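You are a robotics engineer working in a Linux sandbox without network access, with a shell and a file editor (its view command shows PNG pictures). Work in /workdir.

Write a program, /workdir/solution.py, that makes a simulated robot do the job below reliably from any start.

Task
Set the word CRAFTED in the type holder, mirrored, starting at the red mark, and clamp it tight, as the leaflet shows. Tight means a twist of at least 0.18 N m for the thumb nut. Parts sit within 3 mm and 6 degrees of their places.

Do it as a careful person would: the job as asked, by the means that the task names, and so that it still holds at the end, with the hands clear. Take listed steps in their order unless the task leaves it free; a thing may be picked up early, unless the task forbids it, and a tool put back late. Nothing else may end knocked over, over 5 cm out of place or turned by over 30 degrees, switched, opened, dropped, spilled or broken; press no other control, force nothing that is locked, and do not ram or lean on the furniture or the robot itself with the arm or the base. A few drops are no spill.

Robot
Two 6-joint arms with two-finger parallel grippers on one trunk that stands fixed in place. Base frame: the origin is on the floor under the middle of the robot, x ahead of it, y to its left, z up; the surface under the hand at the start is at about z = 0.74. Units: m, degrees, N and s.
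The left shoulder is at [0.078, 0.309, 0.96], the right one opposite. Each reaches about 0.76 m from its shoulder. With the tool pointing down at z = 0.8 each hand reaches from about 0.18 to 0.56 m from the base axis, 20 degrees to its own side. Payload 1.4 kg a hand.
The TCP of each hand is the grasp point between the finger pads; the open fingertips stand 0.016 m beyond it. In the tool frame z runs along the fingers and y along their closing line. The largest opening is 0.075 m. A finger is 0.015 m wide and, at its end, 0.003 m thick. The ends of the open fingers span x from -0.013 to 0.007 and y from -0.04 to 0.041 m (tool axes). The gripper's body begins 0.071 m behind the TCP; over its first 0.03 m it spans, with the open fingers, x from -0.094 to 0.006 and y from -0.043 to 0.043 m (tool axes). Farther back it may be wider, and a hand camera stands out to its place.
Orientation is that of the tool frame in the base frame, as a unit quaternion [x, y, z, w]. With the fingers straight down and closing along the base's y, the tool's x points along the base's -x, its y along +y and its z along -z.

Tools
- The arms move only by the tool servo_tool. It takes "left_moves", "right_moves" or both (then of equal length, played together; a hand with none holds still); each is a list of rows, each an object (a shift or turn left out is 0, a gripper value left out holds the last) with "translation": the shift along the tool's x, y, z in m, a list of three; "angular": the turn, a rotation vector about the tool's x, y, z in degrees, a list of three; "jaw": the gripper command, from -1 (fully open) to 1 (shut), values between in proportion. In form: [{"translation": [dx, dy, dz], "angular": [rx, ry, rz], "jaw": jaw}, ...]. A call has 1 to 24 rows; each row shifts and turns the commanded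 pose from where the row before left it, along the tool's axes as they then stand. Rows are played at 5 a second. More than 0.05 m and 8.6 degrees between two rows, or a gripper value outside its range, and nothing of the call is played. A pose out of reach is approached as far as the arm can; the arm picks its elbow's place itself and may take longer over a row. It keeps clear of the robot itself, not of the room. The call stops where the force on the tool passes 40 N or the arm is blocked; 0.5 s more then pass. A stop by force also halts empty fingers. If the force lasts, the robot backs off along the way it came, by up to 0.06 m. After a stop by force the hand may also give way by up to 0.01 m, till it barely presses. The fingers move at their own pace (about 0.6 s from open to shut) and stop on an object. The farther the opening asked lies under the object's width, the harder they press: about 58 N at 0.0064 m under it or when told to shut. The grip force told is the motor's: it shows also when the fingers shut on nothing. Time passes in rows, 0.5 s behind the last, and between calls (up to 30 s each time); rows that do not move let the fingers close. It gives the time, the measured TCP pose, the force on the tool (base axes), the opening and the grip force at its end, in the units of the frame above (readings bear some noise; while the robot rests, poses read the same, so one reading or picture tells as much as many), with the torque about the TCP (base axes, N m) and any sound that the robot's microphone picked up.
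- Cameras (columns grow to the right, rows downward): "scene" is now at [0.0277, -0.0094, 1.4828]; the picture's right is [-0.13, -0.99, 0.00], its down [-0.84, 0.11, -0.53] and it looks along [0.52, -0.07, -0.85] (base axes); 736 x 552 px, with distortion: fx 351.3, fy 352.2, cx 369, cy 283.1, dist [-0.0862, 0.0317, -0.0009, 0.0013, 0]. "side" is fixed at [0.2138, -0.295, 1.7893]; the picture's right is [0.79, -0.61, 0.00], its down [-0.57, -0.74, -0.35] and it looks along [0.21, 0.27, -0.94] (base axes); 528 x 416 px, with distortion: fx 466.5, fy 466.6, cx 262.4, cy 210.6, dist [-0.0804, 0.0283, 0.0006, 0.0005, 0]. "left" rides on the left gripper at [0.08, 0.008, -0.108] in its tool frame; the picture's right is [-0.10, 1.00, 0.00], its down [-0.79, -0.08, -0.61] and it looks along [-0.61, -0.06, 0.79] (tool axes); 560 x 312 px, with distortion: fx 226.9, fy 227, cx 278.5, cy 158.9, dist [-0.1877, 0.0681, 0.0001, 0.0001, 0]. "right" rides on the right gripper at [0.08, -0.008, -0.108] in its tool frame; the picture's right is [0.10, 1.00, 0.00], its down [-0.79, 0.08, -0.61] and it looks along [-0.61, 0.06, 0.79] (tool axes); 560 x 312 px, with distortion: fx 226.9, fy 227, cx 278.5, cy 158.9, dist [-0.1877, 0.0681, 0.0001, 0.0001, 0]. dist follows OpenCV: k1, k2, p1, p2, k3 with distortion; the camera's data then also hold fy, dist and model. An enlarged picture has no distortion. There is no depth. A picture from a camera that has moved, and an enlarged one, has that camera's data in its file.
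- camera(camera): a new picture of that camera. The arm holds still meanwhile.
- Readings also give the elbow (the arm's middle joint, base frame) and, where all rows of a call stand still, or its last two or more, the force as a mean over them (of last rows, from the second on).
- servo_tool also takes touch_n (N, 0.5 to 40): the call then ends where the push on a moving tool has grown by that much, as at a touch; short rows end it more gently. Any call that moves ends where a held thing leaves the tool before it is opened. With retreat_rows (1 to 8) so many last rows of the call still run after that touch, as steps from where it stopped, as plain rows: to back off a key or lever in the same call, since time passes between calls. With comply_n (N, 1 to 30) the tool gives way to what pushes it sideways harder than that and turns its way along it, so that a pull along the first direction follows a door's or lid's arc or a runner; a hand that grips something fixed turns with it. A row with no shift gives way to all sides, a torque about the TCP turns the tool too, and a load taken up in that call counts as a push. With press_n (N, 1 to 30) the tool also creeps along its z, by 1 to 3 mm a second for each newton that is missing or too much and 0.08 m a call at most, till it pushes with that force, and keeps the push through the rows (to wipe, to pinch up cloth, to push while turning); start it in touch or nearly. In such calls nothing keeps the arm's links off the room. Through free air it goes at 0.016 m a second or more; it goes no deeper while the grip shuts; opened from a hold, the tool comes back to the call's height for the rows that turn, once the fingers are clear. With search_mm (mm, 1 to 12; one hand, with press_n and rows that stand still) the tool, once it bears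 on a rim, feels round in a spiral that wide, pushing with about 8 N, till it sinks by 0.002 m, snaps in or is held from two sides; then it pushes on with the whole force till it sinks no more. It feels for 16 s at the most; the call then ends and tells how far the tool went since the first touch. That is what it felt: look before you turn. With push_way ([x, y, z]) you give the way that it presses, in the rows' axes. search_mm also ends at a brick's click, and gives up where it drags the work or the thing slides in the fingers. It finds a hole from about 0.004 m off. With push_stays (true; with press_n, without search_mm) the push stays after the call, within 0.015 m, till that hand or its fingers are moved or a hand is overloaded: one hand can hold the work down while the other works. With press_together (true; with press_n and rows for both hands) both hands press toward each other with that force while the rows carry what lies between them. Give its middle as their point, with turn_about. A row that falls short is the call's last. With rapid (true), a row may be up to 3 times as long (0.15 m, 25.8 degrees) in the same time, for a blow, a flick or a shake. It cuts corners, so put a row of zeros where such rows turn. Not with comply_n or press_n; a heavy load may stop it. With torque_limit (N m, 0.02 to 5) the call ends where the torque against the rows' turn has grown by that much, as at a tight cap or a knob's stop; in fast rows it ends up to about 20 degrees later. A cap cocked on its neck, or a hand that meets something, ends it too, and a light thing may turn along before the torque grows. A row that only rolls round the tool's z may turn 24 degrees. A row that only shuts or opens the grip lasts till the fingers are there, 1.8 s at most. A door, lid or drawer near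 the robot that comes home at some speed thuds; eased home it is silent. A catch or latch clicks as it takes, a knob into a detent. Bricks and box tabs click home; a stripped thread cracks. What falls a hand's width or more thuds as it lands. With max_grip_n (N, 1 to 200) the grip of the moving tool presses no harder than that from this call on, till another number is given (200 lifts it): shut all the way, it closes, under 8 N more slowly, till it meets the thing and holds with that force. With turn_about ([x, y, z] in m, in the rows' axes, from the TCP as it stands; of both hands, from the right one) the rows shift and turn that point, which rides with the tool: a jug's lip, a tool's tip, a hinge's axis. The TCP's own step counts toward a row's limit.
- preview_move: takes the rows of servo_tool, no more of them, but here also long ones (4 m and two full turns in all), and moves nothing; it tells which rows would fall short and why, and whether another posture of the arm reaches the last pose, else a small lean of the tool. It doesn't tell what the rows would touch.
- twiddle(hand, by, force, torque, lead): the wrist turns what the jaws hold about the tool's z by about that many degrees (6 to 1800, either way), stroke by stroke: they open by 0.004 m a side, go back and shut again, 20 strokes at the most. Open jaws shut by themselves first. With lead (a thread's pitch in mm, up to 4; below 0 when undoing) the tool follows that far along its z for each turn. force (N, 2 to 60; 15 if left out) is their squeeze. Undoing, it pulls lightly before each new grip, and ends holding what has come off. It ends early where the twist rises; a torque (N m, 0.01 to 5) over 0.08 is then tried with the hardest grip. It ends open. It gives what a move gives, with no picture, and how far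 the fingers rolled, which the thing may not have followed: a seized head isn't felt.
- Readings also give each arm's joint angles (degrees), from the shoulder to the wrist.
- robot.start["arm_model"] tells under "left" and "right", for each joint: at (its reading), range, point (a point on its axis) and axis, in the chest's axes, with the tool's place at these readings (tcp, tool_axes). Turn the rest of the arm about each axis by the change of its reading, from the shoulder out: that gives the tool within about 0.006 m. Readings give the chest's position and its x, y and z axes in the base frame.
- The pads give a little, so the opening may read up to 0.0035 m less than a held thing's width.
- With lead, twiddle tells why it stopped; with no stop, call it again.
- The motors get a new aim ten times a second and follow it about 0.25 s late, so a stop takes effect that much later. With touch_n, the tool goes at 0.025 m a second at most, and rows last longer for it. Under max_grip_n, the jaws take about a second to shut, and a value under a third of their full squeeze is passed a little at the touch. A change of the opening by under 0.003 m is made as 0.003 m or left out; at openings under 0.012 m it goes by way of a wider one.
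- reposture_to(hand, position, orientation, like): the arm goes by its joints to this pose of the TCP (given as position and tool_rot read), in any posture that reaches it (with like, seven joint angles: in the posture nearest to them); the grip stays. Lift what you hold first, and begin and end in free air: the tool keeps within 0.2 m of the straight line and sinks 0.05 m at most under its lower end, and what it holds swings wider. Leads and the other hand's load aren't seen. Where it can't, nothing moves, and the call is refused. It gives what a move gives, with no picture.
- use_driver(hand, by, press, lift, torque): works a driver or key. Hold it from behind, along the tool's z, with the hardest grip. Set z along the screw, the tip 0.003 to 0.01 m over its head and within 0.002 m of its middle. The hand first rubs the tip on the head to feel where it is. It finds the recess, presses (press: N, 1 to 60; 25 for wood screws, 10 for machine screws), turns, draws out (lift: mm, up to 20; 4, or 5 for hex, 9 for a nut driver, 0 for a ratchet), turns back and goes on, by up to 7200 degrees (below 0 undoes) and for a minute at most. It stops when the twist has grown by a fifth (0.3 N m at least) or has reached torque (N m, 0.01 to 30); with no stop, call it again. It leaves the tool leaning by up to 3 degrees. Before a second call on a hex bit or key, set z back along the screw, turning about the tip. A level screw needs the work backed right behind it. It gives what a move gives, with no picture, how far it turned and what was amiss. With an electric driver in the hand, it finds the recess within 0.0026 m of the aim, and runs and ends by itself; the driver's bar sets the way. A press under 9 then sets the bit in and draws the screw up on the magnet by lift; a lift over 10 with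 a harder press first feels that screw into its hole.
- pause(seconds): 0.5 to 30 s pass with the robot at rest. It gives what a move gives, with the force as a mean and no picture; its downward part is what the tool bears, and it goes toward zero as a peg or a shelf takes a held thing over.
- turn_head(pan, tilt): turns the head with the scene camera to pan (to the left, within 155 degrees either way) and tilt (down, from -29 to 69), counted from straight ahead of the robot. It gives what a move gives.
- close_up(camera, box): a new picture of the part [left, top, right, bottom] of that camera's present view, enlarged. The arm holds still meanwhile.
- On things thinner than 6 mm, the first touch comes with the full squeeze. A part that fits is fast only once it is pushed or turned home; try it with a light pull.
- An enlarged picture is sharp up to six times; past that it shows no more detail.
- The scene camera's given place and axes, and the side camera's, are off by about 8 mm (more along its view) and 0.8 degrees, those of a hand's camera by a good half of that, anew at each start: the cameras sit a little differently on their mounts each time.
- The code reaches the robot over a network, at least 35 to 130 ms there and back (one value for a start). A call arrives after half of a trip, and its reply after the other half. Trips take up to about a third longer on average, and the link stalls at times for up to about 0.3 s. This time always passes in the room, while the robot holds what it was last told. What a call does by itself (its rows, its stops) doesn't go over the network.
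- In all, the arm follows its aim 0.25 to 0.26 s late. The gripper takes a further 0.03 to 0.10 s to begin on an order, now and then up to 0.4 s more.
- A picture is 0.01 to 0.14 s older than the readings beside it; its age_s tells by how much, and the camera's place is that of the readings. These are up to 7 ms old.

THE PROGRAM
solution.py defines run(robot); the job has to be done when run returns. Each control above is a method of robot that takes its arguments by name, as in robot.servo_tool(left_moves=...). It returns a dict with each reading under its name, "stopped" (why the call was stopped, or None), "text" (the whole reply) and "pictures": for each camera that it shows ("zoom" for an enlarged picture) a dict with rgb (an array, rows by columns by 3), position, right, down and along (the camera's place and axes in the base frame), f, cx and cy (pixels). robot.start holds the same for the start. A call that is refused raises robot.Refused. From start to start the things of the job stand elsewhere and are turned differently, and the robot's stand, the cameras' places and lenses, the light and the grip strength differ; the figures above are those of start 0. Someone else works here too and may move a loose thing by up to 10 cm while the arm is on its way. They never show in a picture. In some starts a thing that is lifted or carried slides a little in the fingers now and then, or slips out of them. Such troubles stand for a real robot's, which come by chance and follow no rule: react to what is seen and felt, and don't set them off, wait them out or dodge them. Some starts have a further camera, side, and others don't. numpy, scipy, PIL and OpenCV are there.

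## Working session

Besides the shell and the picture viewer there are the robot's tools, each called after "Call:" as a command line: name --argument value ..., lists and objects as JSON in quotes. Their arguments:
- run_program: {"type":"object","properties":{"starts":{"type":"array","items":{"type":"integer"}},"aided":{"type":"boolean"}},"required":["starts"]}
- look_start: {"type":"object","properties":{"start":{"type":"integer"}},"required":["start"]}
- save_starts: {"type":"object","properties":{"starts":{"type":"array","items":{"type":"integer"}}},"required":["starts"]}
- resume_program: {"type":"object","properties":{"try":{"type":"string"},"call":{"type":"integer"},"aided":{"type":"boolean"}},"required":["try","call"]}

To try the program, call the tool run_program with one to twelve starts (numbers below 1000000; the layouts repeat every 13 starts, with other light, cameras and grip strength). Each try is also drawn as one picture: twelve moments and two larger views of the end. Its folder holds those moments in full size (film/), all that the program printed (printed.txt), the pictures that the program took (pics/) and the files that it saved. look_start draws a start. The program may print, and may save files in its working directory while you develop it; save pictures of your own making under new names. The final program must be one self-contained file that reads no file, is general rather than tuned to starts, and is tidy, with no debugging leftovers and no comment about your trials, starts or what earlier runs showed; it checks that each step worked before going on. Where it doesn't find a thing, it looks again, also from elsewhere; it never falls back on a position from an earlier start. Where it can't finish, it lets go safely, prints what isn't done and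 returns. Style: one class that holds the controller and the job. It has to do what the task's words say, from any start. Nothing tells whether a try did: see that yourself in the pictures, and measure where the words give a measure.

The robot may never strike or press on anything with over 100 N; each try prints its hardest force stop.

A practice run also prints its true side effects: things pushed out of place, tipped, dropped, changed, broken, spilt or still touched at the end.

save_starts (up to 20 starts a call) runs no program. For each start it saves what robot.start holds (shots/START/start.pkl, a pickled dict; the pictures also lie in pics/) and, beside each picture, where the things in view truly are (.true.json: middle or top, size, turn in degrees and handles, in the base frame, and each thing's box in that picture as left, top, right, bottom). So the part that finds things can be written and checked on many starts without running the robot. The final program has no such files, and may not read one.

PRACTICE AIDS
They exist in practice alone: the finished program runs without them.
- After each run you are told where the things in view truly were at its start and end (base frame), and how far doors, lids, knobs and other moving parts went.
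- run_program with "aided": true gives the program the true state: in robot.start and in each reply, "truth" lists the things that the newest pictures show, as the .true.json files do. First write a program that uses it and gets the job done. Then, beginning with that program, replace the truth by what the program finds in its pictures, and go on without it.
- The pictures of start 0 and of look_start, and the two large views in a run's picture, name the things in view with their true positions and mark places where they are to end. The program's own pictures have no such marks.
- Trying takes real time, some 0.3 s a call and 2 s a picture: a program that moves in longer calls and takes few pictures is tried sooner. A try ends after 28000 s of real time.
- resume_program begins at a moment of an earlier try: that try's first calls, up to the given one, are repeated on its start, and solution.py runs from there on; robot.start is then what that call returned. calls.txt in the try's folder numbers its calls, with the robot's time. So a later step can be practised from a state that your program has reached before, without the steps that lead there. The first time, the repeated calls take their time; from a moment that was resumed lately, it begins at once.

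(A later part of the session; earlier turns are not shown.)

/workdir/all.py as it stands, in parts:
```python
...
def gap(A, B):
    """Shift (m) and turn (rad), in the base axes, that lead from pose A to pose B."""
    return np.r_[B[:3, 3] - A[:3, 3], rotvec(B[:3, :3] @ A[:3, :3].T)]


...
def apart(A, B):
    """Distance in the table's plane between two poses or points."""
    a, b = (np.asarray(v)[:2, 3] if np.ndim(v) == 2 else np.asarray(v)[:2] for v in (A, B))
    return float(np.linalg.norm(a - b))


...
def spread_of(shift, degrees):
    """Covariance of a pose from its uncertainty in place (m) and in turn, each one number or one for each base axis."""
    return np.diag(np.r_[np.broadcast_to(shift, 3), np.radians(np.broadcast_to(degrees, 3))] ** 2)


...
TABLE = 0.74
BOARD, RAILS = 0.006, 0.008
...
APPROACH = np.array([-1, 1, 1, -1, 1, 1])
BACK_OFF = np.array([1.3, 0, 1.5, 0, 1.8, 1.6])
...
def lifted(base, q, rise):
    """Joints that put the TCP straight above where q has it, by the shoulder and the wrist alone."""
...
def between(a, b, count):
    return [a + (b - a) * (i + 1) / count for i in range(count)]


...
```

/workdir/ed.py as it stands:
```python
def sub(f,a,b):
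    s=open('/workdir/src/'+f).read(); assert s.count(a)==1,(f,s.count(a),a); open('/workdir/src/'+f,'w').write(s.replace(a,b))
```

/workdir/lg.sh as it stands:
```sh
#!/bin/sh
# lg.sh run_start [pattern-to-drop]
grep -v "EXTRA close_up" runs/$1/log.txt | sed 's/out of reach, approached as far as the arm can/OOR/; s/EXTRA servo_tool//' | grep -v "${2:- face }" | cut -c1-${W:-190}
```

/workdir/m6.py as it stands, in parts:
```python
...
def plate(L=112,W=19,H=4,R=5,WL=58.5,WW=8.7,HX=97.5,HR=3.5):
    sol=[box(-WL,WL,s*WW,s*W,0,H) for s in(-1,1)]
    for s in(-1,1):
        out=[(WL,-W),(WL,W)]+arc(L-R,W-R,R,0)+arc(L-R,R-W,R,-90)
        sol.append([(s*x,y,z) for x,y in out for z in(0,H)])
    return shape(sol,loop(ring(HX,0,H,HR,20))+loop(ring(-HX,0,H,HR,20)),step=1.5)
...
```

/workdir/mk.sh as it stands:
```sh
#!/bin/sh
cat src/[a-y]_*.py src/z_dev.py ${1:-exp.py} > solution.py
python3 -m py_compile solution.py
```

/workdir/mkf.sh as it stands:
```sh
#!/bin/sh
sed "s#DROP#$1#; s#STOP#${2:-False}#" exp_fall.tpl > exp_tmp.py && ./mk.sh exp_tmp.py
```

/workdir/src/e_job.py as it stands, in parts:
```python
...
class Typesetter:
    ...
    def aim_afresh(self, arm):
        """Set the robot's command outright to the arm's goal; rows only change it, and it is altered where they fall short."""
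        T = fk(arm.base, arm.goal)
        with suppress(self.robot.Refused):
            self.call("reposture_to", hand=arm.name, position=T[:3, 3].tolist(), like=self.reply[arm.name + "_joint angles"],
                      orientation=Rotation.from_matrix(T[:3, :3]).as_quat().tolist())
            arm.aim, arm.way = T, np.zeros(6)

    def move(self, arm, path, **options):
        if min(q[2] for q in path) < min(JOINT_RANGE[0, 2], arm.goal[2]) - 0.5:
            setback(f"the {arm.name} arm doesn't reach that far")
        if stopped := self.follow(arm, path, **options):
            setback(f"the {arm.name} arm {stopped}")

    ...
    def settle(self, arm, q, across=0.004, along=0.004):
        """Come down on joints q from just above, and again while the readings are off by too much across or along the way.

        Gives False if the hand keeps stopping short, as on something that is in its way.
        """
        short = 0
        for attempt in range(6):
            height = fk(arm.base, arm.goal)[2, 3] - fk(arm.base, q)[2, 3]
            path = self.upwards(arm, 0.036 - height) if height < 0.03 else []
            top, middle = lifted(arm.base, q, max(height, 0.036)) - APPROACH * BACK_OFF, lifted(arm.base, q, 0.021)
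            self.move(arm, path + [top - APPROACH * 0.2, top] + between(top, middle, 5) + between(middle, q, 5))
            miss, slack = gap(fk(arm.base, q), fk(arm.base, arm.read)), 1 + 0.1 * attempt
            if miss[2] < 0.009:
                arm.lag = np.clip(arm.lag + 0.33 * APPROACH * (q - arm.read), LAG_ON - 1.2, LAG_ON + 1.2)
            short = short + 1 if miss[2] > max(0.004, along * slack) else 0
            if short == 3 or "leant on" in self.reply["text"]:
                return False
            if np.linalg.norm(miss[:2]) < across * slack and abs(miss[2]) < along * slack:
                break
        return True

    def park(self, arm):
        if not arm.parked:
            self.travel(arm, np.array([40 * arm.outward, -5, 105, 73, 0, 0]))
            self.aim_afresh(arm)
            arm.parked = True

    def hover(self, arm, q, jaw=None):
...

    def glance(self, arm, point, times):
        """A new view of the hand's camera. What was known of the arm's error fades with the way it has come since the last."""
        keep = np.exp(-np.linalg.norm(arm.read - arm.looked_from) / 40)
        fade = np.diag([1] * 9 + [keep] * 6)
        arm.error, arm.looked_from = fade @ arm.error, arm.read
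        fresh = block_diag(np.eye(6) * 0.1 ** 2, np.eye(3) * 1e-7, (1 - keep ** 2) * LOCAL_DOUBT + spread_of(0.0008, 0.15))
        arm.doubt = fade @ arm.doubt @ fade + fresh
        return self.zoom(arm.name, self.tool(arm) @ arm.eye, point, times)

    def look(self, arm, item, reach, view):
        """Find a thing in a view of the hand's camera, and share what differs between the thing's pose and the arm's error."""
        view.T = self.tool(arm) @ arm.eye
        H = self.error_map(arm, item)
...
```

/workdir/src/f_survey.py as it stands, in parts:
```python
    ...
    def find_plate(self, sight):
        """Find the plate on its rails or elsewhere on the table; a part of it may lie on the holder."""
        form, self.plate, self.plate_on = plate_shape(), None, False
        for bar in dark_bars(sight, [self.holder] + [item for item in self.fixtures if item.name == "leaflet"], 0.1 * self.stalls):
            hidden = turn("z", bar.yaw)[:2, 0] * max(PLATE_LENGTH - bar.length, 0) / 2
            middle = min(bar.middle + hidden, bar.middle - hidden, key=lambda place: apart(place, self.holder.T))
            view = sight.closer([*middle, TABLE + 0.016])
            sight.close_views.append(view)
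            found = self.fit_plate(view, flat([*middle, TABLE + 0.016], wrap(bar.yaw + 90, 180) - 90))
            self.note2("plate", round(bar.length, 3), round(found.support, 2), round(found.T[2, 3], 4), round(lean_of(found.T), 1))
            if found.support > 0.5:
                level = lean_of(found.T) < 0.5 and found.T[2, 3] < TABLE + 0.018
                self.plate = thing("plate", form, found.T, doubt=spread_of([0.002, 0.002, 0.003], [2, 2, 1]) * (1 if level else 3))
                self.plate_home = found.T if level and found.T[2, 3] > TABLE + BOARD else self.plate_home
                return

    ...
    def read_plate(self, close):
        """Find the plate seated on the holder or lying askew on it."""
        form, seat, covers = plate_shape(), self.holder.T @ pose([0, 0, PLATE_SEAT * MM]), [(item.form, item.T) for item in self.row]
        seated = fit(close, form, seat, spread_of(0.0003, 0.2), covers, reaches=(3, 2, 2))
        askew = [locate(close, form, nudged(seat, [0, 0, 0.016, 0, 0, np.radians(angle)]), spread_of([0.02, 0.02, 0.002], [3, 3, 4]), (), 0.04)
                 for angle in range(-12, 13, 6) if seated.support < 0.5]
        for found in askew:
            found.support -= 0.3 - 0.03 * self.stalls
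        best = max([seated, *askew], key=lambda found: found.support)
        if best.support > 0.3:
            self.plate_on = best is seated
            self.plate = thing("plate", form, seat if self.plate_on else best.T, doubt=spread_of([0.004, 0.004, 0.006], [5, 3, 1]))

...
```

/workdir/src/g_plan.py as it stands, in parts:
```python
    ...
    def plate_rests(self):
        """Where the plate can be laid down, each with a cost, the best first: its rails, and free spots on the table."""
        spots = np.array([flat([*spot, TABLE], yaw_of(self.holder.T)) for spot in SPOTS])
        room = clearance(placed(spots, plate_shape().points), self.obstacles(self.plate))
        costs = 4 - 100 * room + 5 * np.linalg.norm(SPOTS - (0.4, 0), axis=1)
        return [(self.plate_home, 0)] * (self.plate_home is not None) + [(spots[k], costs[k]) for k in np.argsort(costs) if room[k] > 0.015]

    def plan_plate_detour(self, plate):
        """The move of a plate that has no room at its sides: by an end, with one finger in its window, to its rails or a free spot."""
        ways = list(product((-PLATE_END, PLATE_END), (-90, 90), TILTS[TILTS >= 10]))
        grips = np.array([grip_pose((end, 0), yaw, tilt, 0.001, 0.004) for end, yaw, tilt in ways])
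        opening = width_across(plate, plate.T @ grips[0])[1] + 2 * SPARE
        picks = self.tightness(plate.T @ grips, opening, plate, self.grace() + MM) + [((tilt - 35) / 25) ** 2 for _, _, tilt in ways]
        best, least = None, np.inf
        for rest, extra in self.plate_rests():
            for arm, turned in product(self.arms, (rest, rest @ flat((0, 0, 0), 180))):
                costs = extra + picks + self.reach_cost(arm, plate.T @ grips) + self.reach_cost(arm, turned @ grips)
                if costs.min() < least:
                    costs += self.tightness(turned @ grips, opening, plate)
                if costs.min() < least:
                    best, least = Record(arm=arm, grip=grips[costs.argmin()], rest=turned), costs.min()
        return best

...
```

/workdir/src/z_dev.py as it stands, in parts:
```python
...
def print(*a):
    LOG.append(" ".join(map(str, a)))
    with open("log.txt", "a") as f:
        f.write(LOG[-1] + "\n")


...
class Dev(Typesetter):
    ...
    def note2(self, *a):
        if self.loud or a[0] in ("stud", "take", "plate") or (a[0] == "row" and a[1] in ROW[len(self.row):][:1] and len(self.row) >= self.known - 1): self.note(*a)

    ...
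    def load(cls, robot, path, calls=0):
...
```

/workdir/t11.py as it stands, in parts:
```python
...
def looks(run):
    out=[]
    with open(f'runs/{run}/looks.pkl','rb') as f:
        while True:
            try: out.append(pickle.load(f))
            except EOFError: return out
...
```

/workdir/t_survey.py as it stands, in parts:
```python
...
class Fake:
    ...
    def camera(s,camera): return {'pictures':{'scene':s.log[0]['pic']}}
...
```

View /workdir/m.png

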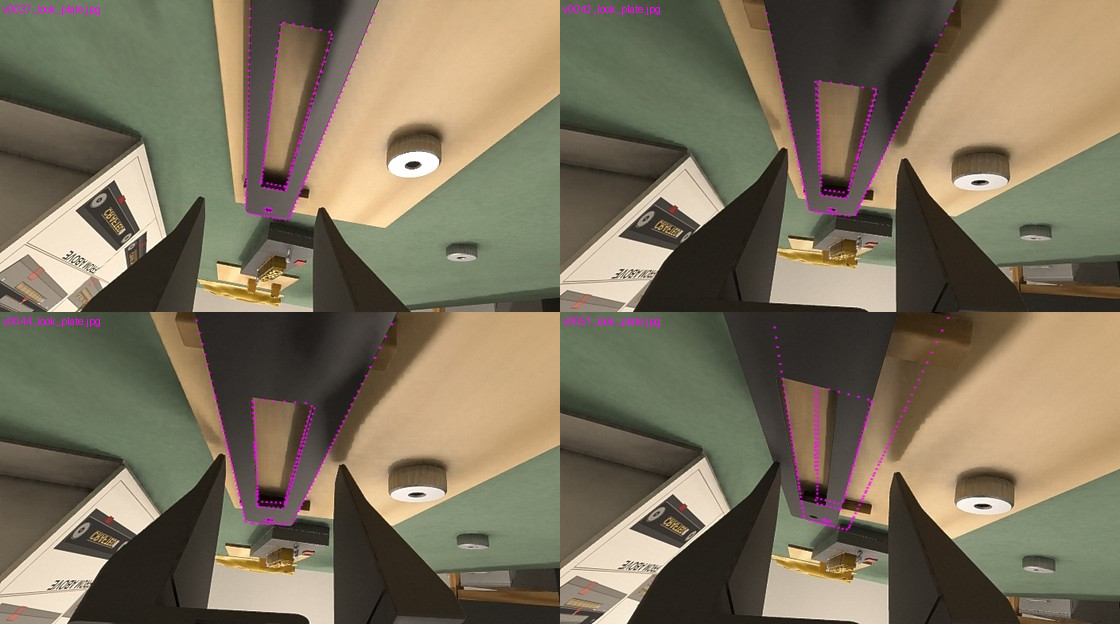

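```bash
cd /workdir && cat dev.py && python3 - <<'E'
from dev import *
f=open('runs/059_start47/looks.pkl','rb')
while True:
    try: d=pickle.load(f)
    except EOFError: break
    if d['by']=='look':
        g=gap(d['T'],d['found'].T)
        print(d['call'],round(d['found'].support,2),d['found'].count,np.r_[g[:3]*1e3,np.degrees(g[3:])].round(1),'T',d['T'][:3,3].round(4),np.degrees(d['T'][:2,2]).round(1), 'sd', np.r_[np.sqrt(np.diag(d['found'].spread))[:3]*1e3, np.degrees(np.sqrt(np.diag(d['found'].spread))[3:])].round(2))
E
```

```text
import sys,pickle,glob,json,time
exec(compile(''.join(open(f).read() for f in sorted(glob.glob('/workdir/src/[a-y]_*.py'))),'/workdir/all.py','exec'))
open('/workdir/all.py','w').write(''.join(open(f).read() for f in sorted(glob.glob('/workdir/src/[a-y]_*.py'))))
from plot import grid,plot
np.set_printoptions(precision=4,suppress=True,linewidth=170)
def draw(view,parts,T,covers=(),im=None,col=(255,0,255),z=1):
    if im is None: im=cv2.resize(view.rgb[:,:,::-1].astype(np.uint8),None,fx=z,fy=z,interpolation=cv2.INTER_CUBIC).copy()
    for form,place in parts:
        idx=visible_edges(view,form,T@place,covers)
        for p in project(view,apply(T@place,form.points[idx])):
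            cv2.circle(im,(int(((p[0]+.5)*z-.5)*16),int(((p[1]+.5)*z-.5)*16)),10,col,-1,cv2.LINE_AA,4)
    return im
def shapefit(make,par,groups,iters=4,reach=3):
    """groups: list of dict(views,T,covers,prior,spread,kw)"""
    from scipy.spatial import cKDTree
    keys=list(par)
    for it in range(iters):
        A=np.eye(len(keys))*0.5;bb=np.zeros(len(keys))
        for g in groups:
            kw=g.get('kw',{})
            form=make(**par,**kw)
            kws=g.get('kws',[kw]*len(g['views']))
            r=refine([(v,[(make(**par,**k),np.eye(4))]) for v,k in zip(g['views'],kws)],g['T'],g['T'],g['spread'],g.get('covers',()),reaches=(4,3,2,2)); g['T']=T=r.T; g['support']=r.support
            Js=[];o=[];w=[]
            for view,kw in zip(g['views'],kws):
                form=make(**par,**kw)
                D=[]
                for k in keys:
                    f2=make(**{**par,k:par[k]+0.01},**kw)
                    d,i=cKDTree(np.c_[f2.points,np.abs(f2.tangents)*1e-4]).query(np.c_[form.points,np.abs(form.tangents)*1e-4])
                    dd=(f2.points[i]-form.points)/0.01; dd[d>5e-5]=0; D.append(dd)
                D=np.array(D)
                idx=visible_edges(view,form,T,g.get('covers',()))
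                if not len(idx): continue
                world,pix,nor=edge_pixels(view,T,form.points[idx],form.tangents[idx])
                off,cl=edge_offsets(view,pix,nor,reach)
                depth=apply(inv(view.T),world)[:,2:]
                pull=np.c_[nor*view.f,-((pix-view.centre)*nor).sum(1)]/depth@view.T[:3,:3].T
                Js.append(np.c_[pull,np.cross(world-T[:3,3],pull),np.einsum('kni,ni->nk',D[:,idx]@T[:3,:3].T,pull)]);o.append(off);w.append(cl/(1+(off/(0.4*reach))**2))
            J=np.concatenate(Js);o=np.concatenate(o);w=np.concatenate(w)
            H=J.T@(J*w[:,None]);gv=J.T@(w*o); Hp=np.linalg.inv(H[:6,:6]+np.linalg.inv(g['spread']))
            A+=H[6:,6:]-H[6:,:6]@Hp@H[:6,6:]; bb+=gv[6:]-H[6:,:6]@Hp@gv[:6]
        d=np.linalg.solve(A,bb)
        par={k:par[k]+d[i] for i,k in enumerate(keys)}
    print({k:(round(float(par[k]),2),round(float(np.sqrt(np.linalg.inv(A)[i,i])),2)) for i,k in enumerate(keys)},[round(g['support'],2) for g in groups])
    return par

def tool(l,h): return pose(l['read'][h+'_position'],Rotation.from_quat(l['read'][h+'_tool_rot']).as_matrix())
def state(run, call):
    J=Typesetter.__new__(Typesetter); J.__dict__.update(pickle.load(open(f'/workdir/runs/{run}/s{call}.pkl','rb'))); J.note=J.note2=lambda *a:None
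    if isinstance(J.overview,tuple): J.overview=view_of(*J.overview)
    J.__dict__.setdefault("turning",None); J.__dict__.setdefault("failed_grips",[]); J.__dict__.setdefault("nut_rests",[])
    return J
14 0.88 787 [-0.4 -2.4 -2.9 -0.8  0.4 -0.2] T [0.4802 0.0108 0.74  ] [-0.  0.] sd [0.33 0.16 0.26 0.16 0.22 0.18]
17 0.87 735 [ 0.2  0.4 -1.3 -0.1 -0.2  0.2] T [0.4803 0.0104 0.7391] [0.2 0.5] sd [0.44 0.18 0.19 0.12 0.2  0.27]
37 0.85 421 [-2.2 -1.6 -0.4 -0.3  1.   0.2] T [ 0.5778 -0.2533  0.754 ] [0.  0.1] sd [0.05 0.25 0.22 0.12 0.99 0.06]
42 0.84 403 [ 1.7  0.6 -0.8  0.2  0.4  0.1] T [ 0.5774 -0.2536  0.754 ] [0.7 0.2] sd [0.05 0.21 0.09 0.09 0.68 0.05]
44 0.76 397 [ 3.2 -0.2  0.6  0.5 -5.1 -0.1] T [ 0.5781 -0.2534  0.7535] [1.1 0.1] sd [0.05 0.37 0.1  0.1  0.73 0.05]
51 0.46 403 [ 3.2  3.6 -3.3  0.2  7.1  0.1] T [ 0.5793 -0.2535  0.7535] [-3.3 -0.3] sd [0.07 0.4  0.25 0.16 1.16 0.09]
```

```bash
cd /workdir && cat ed.py && python3 - <<'E'
from ed import sub
sub('e_job.py','''            top, middle = lifted(arm.base, q, max(height, 0.036)) - APPROACH * BACK_OFF, lifted(arm.base, q, 0.021)
            self.move(arm, path + [top - APPROACH * 0.2, top] + between(top, middle, 5) + between(middle, q, 5))
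''','''            top, middle = lifted(arm.base, q, max(height, 0.036)) - APPROACH * BACK_OFF, lifted(arm.base, q, 0.021)
            start = path[-1] if path else arm.goal
            path += between(start, top - APPROACH * 0.2, int(np.abs(top - start).max() / 3) + 1)
            self.move(arm, path + [top] + between(top, middle, 5) + between(middle, q, 5))
''')
sub('e_job.py','''    def glance(self, arm, point, times):
        """A new view of the hand's camera. What was known of the arm's error fades with the way it has come since the last."""
        keep''','''    def fade_error(self, arm):
        """What was known of the arm's error fades with the way that the arm has come since."""
        keep''')
sub('e_job.py','''        arm.doubt = fade @ arm.doubt @ fade + fresh
        return self.zoom''','''        arm.doubt = fade @ arm.doubt @ fade + fresh

    def glance(self, arm, point, times):
        """A new view of the hand's camera."""
        self.fade_error(arm)
        return self.zoom''')
sub('e_job.py','''            self.aim_afresh(arm)
            arm.parked = True''','''            self.aim_afresh(arm)
            self.fade_error(arm)
            arm.parked = True''')
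sub('f_survey.py','''doubt=spread_of([0.002, 0.002, 0.003], [2, 2, 1]) * (1 if level else 3))
                self.plate_home = found.T if level and found.T[2, 3] > TABLE + BOARD else self.plate_home
''','''doubt=spread_of([0.002, 0.002, 0.003], [0.7, 0.7, 1]) if level else spread_of(0.004, 3))
                if self.plate_home is None and level and found.T[2, 3] > TABLE + BOARD:
                    self.plate_home = found.T
''')
sub('g_plan.py','''        for rest, extra in self.plate_rests():
            for arm, turned''','''        for rest, extra in self.plate_rests():
            extra += 10 * (apart(rest, plate.T) < 0.01)
            for arm, turned''')
E
grep -n "plate_on" src/*.py | cut -c1-170; grep -h "plate" runs/0[45]*/log.txt | grep -i "seat" | head
```

```text
def sub(f,a,b):
    s=open('/workdir/src/'+f).read(); assert s.count(a)==1,(f,s.count(a),a); open('/workdir/src/'+f,'w').write(s.replace(a,b))
src/e_job.py:56:        self.plate_on = False
src/e_job.py:232:        return [*self.row, *[self.plate] * self.plate_on, *self.nuts.values()]
src/f_survey.py:54:        supports = [self.holder, *self.boards, *[self.plate] * self.plate_on]
src/f_survey.py:83:            self.holder, self.plate, self.plate_on, self.row, self.nuts = None, None, False, [], {}
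src/f_survey.py:97:        form, self.plate, self.plate_on = plate_shape(), None, False
src/f_survey.py:140:            self.plate_on = best is seated
src/f_survey.py:141:            self.plate = thing("plate", form, seat if self.plate_on else best.T, doubt=spread_of([0.004, 0.004, 0.006], [5, 3, 1]))
src/f_survey.py:175:        for side in (1, -1) * self.plate_on:
src/f_survey.py:190:        if self.plate and not self.plate_on:
src/f_survey.py:238:        kinds = kinds_of("nut")[1:] if self.plate_on else kinds_of(SPACER)[:3]
src/h_hands.py:309:        steps = [f"set the {name}" for name in ROW[len(self.row):]] + ["put the plate on"] * (not self.plate_on)
src/h_hands.py:321:        elif not self.plate_on:
```

```bash
cd /workdir && python3 - <<'E'
from ed import sub
sub('f_survey.py','''        best = max([seated, *askew], key=lambda found: found.support)
''','''        best = max([seated, *askew], key=lambda found: found.support)
        self.note2("plate", "seated", round(seated.support, 2), [round(found.support, 2) for found in askew])
''')
E
sed -i 's/        if self.plate_on or STOP:/        if len(self.nuts) or STOP:/' exp_fall.tpl && ./mkf.sh "0,0,30,-6,0"
```

```text
(no output)
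```

Call:
resume_program --try "051_start47" --call 494 --aided true

```text
start 47: the program ran to its end; ended at 1600 s after 199 calls; force stops 0; side effects: none; picture: runs/060_start47/film.png
truly, at the start (base frame, m): type holder middle [0.536, 0.023, 0.758], turned -94.0 degrees; brass letter c middle [0.521, 0.315, 0.761], turned -39.0 degrees; brass letter r middle [0.654, 0.286, 0.748], turned -173.0 degrees; brass letter a middle [0.422, 0.146, 0.755], turned 36.0 degrees; brass letter f middle [0.6, 0.166, 0.761], turned -113.0 degrees; brass letter t middle [0.54, 0.203, 0.761], turned 89.0 degrees; brass letter e middle [0.403, 0.275, 0.755], turned -11.0 degrees; brass letter d middle [0.603, 0.241, 0.761], turned -1.0 degrees; blank spacer middle [0.45, -0.101, 0.752], turned -166.0 degrees; clamp plate middle [0.574, -0.256, 0.756], turned -85.0 degrees; thumb nut middle [0.504, -0.258, 0.751], turned 95.0 degrees; thumb nut middle [0.365, -0.126, 0.745], turned -15.0 degrees; clamp plate board middle [0.539, -0.26, 0.747], turned -85.0 degrees; yellow duster middle [0.541, 0.534, 0.75], its own corners [[0.682, 0.457, 0.741], [0.616, 0.642, 0.741], [0.437, 0.636, 0.743], [0.431, 0.46, 0.741]], 58% lying open; brass letter p middle [0.487, 0.265, 0.761], turned 89.0 degrees; brass letter g middle [0.54, 0.265, 0.761], turned -94.0 degrees
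truly, at the end (base frame, m): type holder middle [0.536, 0.023, 0.758], turned -94.0 degrees; brass letter c middle [0.533, -0.028, 0.765], turned -94.0 degrees; brass letter r middle [0.534, -0.013, 0.765], turned -94.0 degrees; brass letter a middle [0.535, 0.003, 0.765], turned -94.0 degrees; brass letter f middle [0.536, 0.018, 0.765], turned -94.0 degrees; brass letter t middle [0.537, 0.031, 0.765], turned -94.0 degrees; brass letter e middle [0.538, 0.044, 0.765], turned -94.0 degrees; brass letter d middle [0.539, 0.06, 0.765], turned -94.0 degrees; blank spacer middle [0.54, 0.074, 0.762], turned 86.0 degrees; clamp plate middle [0.536, 0.023, 0.764], turned -94.0 degrees; thumb nut middle [0.505, -0.257, 0.751], turned 95.0 degrees; thumb nut middle [0.53, -0.074, 0.777], turned -98.0 degrees; brass letter p middle [0.487, 0.265, 0.761], turned 89.0 degrees; yellow duster middle [0.541, 0.534, 0.75], its own corners [[0.682, 0.457, 0.741], [0.616, 0.642, 0.741], [0.437, 0.636, 0.743], [0.431, 0.46, 0.741]], 58% lying open; brass letter g middle [0.54, 0.265, 0.761], turned -94.0 degrees; letter board middle [0.54, 0.265, 0.743], turned -90.0 degrees
cpu 98; setbacks 6: something stops the hand above the plate x2; the plate isn't between the fingers x2; the left arm doesn't reach that far x1; the fingers don't get to the plate x1 []
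```

```bash
cd /workdir && W=200 ./lg.sh 060_start47 | head -90
```

```text
[9 t1069] plate 0.223 0.57 0.764 14.9
[10 t1069] PLATE False ([0.484, 0.008, 0.766], -97, 15) [([0.492, 0.004, 0.755], -96.0, 45)]
[10 t1069] survey 6 []
[10 t1069] advance plate upright right direct [25.0, 48.0, 95.0, 5.0, 39.0, -49.0]
[13 t1088] MOVED clamp plate [-80. 260.  -1.]
[13 t1088] look r plate ok 0.43 350 item [ 2.2  0.1 -3.4  2.   4.2  1.3] tool [-1.4  0.2  2.7 -0.  -0.3 -0. ]
Looking again, as something stops the hand above the plate.
[20 t1105] PLATE False ([0.486, 0.008, 0.763], -96, 10) [([0.492, 0.004, 0.755], -96.0, 45)]
[20 t1105] survey 6 []
[20 t1105] advance plate upright right direct [25.0, 51.0, 93.0, -0.0, 43.0, -47.0]
[23 t1124] look r plate ok 0.51 374 item [  5.3   1.   -1.   -0.1 -11.1   1.1] tool [-5.2 -1.  -0.9 -0.1  1.4 -0.1]
[30 t1148] look r plate FAIL 0.42 239 item [0. 0. 0. 0. 0. 0.] tool [0. 0. 0. 0. 0. 0.]
Looking again, as the plate isn't between the fingers.
[34 t1154] PLATE False ([0.491, 0.009, 0.762], -95, 21) [([0.492, 0.004, 0.755], -96.0, 45)]
[34 t1154] survey 6 []
[34 t1154] advance plate upright left direct [-27.0, 59.0, 62.0, 58.0, 1.0, -111.0]
[37 t1175] look l plate ok 0.5 475 item [-1.   7.2  2.6  4.1 15.3  0.3] tool [ 1.1 -5.4 -0.8 -0.5 -1.2 -0.1]
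Looking again, as the left arm doesn't reach that far.
[41 t1181] PLATE False ([0.491, 0.016, 0.764], 85, 6) [([0.492, 0.004, 0.755], -96.0, 45)]
[41 t1181] survey 6 []
[41 t1181] advance plate upright left direct [-26.0, 52.0, 81.0, 29.0, -34.0, 66.0]
[44 t1196] look l plate ok 0.49 421 item [ 0.2  0.1 -0.8 -0.6  9.7 -0.2] tool [ 0.6 -0.3  1.2 -0.  -0.8 -0.1]
Looking again, as something stops the hand above the plate.
[53 t1218] PLATE False ([0.491, 0.017, 0.763], -95, 4) [([0.492, 0.004, 0.755], -96.0, 45)]
[53 t1218] survey 6 [('unknown', 'u', 0.0)]
[53 t1218] advance plate upright left direct [-32.0, 56.0, 68.0, 41.0, -19.0, 63.0]
[56 t1235] look l plate ok 0.51 470 item [-0.9 -1.6  1.1 -0.9 -1.7  0.2] tool [ 0.5  1.6 -1.1  0.2  0.1  0.1]
[59 t1243] look l plate ok 0.45 477 item [-0.2  1.7 -0.5  0.6 -6.8  0.1] tool [-0.1 -0.9  0.1 -0.1  0.5 -0. ]
[59 t1243] take plate [ 2.  -3.2  1.9]
[61 t1248] look l plate FAIL 0.38 459 item [0. 0. 0. 0. 0. 0.] tool [0. 0. 0. 0. 0. 0.]
Looking again, as the plate isn't between the fingers.
[65 t1255] PLATE False ([0.49, 0.017, 0.764], -95, 4) [([0.492, 0.004, 0.755], -96.0, 45)]
[65 t1255] survey 6 []
[65 t1255] advance plate upright left direct [-27.0, 53.0, 82.0, 23.0, -39.0, 62.0]
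[69 t1274] look l plate ok 0.48 396 item [ 0.2  6.  -0.3 -1.9 -2.9 -0.4] tool [-0.9 -5.2  0.6 -0.1  0.2 -0.2]
[76 t1297] MOVED clamp plate [-2.  0. -1.]
[76 t1297] look l plate ok 0.46 359 item [-0.5  1.7 -2.  -0.7 -6.9 -0.1] tool [ 0.2 -1.   1.1  0.   0.5  0. ]
[76 t1297] take plate [ 5.2 -3.2  5.2]
[83 t1321] MOVED clamp plate [ -7.   1. -12.]
[83 t1321] look l plate ok 0.52 362 item [-1.3 -2.8 -2.9 -0.7 -6.1  1.8] tool [ 0.8  1.7  1.5  0.   0.4 -0. ]
[83 t1321] take plate [4.3 4.  5.7]
[90 t1345] look l plate ok 0.5 373 item [-0.3  3.9 -0.2  0.2  4.5  0.1] tool [ 0.3 -2.4  0.6 -0.1 -0.5 -0.2]
[90 t1345] take plate [-5.9 -1.3 -1.8]
[97 t1370] look l plate ok 0.48 364 item [-0.5 -3.5  0.  -0.2 -0.7 -0.1] tool [ 0.3  1.9 -0.2  0.   0.1  0.1]
[97 t1370] take plate [-4.9  6.9 -3.1]
[104 t1394] look l plate ok 0.48 372 item [ 0.1  2.3 -0.3  0.2 -0.5  0.2] tool [-0.1 -1.1  0.2 -0.   0.  -0.1]
[104 t1394] take plate [-5.4  0.2 -2.4]
[111 t1418] look l plate ok 0.5 354 item [ 0.1  2.2  0.2 -0.   0.1 -0.2] tool [-0.1 -0.9 -0.  -0.  -0.  -0. ]
[111 t1418] take plate [-4.8  0.8 -2.2]
Looking again, as the fingers don't get to the plate.
[117 t1427] plate 0.219 0.88 0.74 0.0
[117 t1427] PLATE False ([0.483, 0.009, 0.742], -93, 0) [([0.483, 0.005, 0.742], -94.0, 0)]
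[117 t1427] survey 6 []
[117 t1427] advance plate upright right (array([ 0.58, -0.25]), -85) [32.0, 44.0, 101.0, 7.0, -19.0, 28.0]
[122 t1443] take plate [ 0.3 -1.1  0.5]
[138 t1466] plate 0.229 0.86 0.754 0.1
[138 t1466] PLATE False ([0.575, -0.253, 0.756], -85, 0) [([0.572, -0.256, 0.756], -86.0, 0)]
[138 t1466] survey 6 []
[138 t1466] advance plate upright right direct [-2.0, 74.0, 38.0, 72.0, 36.0, -101.0]
[144 t1484] take plate [ 0.7 -0.8  1.7]
[148 t1496] take plate [-0.  -0.1  1.2]
[157 t1512] line_up plate [ 0.5 -1.2 15.3 -0.3 -0.2 -0. ]
[160 t1521] line_up plate [-0.4 -0.  11.  -0.4  0.3  0.3]
[164 t1535] wriggled [ 0.5  0.2  1.7 -1.  -0.1 -0.5]
[171 t1546] plate seated 0.8 []
[171 t1546] stud 1 0.19 34.5
[171 t1546] stud -1 0.23 34.5
[172 t1546] PLATE True ([0.537, 0.027, 0.764], -93, 0) [([0.536, 0.023, 0.764], -94.0, 0)]
[172 t1546] survey 5 []
[172 t1546] advance nut upright right direct [27.0, 32.0, 119.0, 17.0, 15.0, -47.0]
[177 t1559] take nut [-0.7  0.3 -1.1]
[189 t1587] line_up nut [ 0.2 -0.7  8.2  0.   0.1  0.2]
[191 t1589] nut lowered [ 0.   1.8 -1. ] 0.0004
[198 t1600] plate seated 0.76 []
[198 t1600] stud 1 0.74 31.7
[198 t1600] stud -1 0.22 34.2
[198 t1600] PLATE True ([0.537, 0.027, 0.764], -93, 0) [([0.536, 0.023, 0.764], -94.0, 0)]
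[199 t1600] end c(51,1,25) r(36,1,25) a(20,0,25) f(5,0,25) t(-8,0,25) e(-21,1,25) d(-37,0,25) spacer(-51,0,22) plate(0,0,24) nut(97,1,37)
```

```bash
cd /workdir && df -h . | tail -1 && du -sh runs && cat exp.py exp_full.py && ./mk.sh exp_full.py
```

```text
/dev/vda        252G   12G   71G  14% /
9.3G	runs


def run(robot):
    J = Dev(robot)
    J.work()
    J.verdict()


def run(robot):
    J = Dev(robot)
    J.work()
    J.verdict()
```

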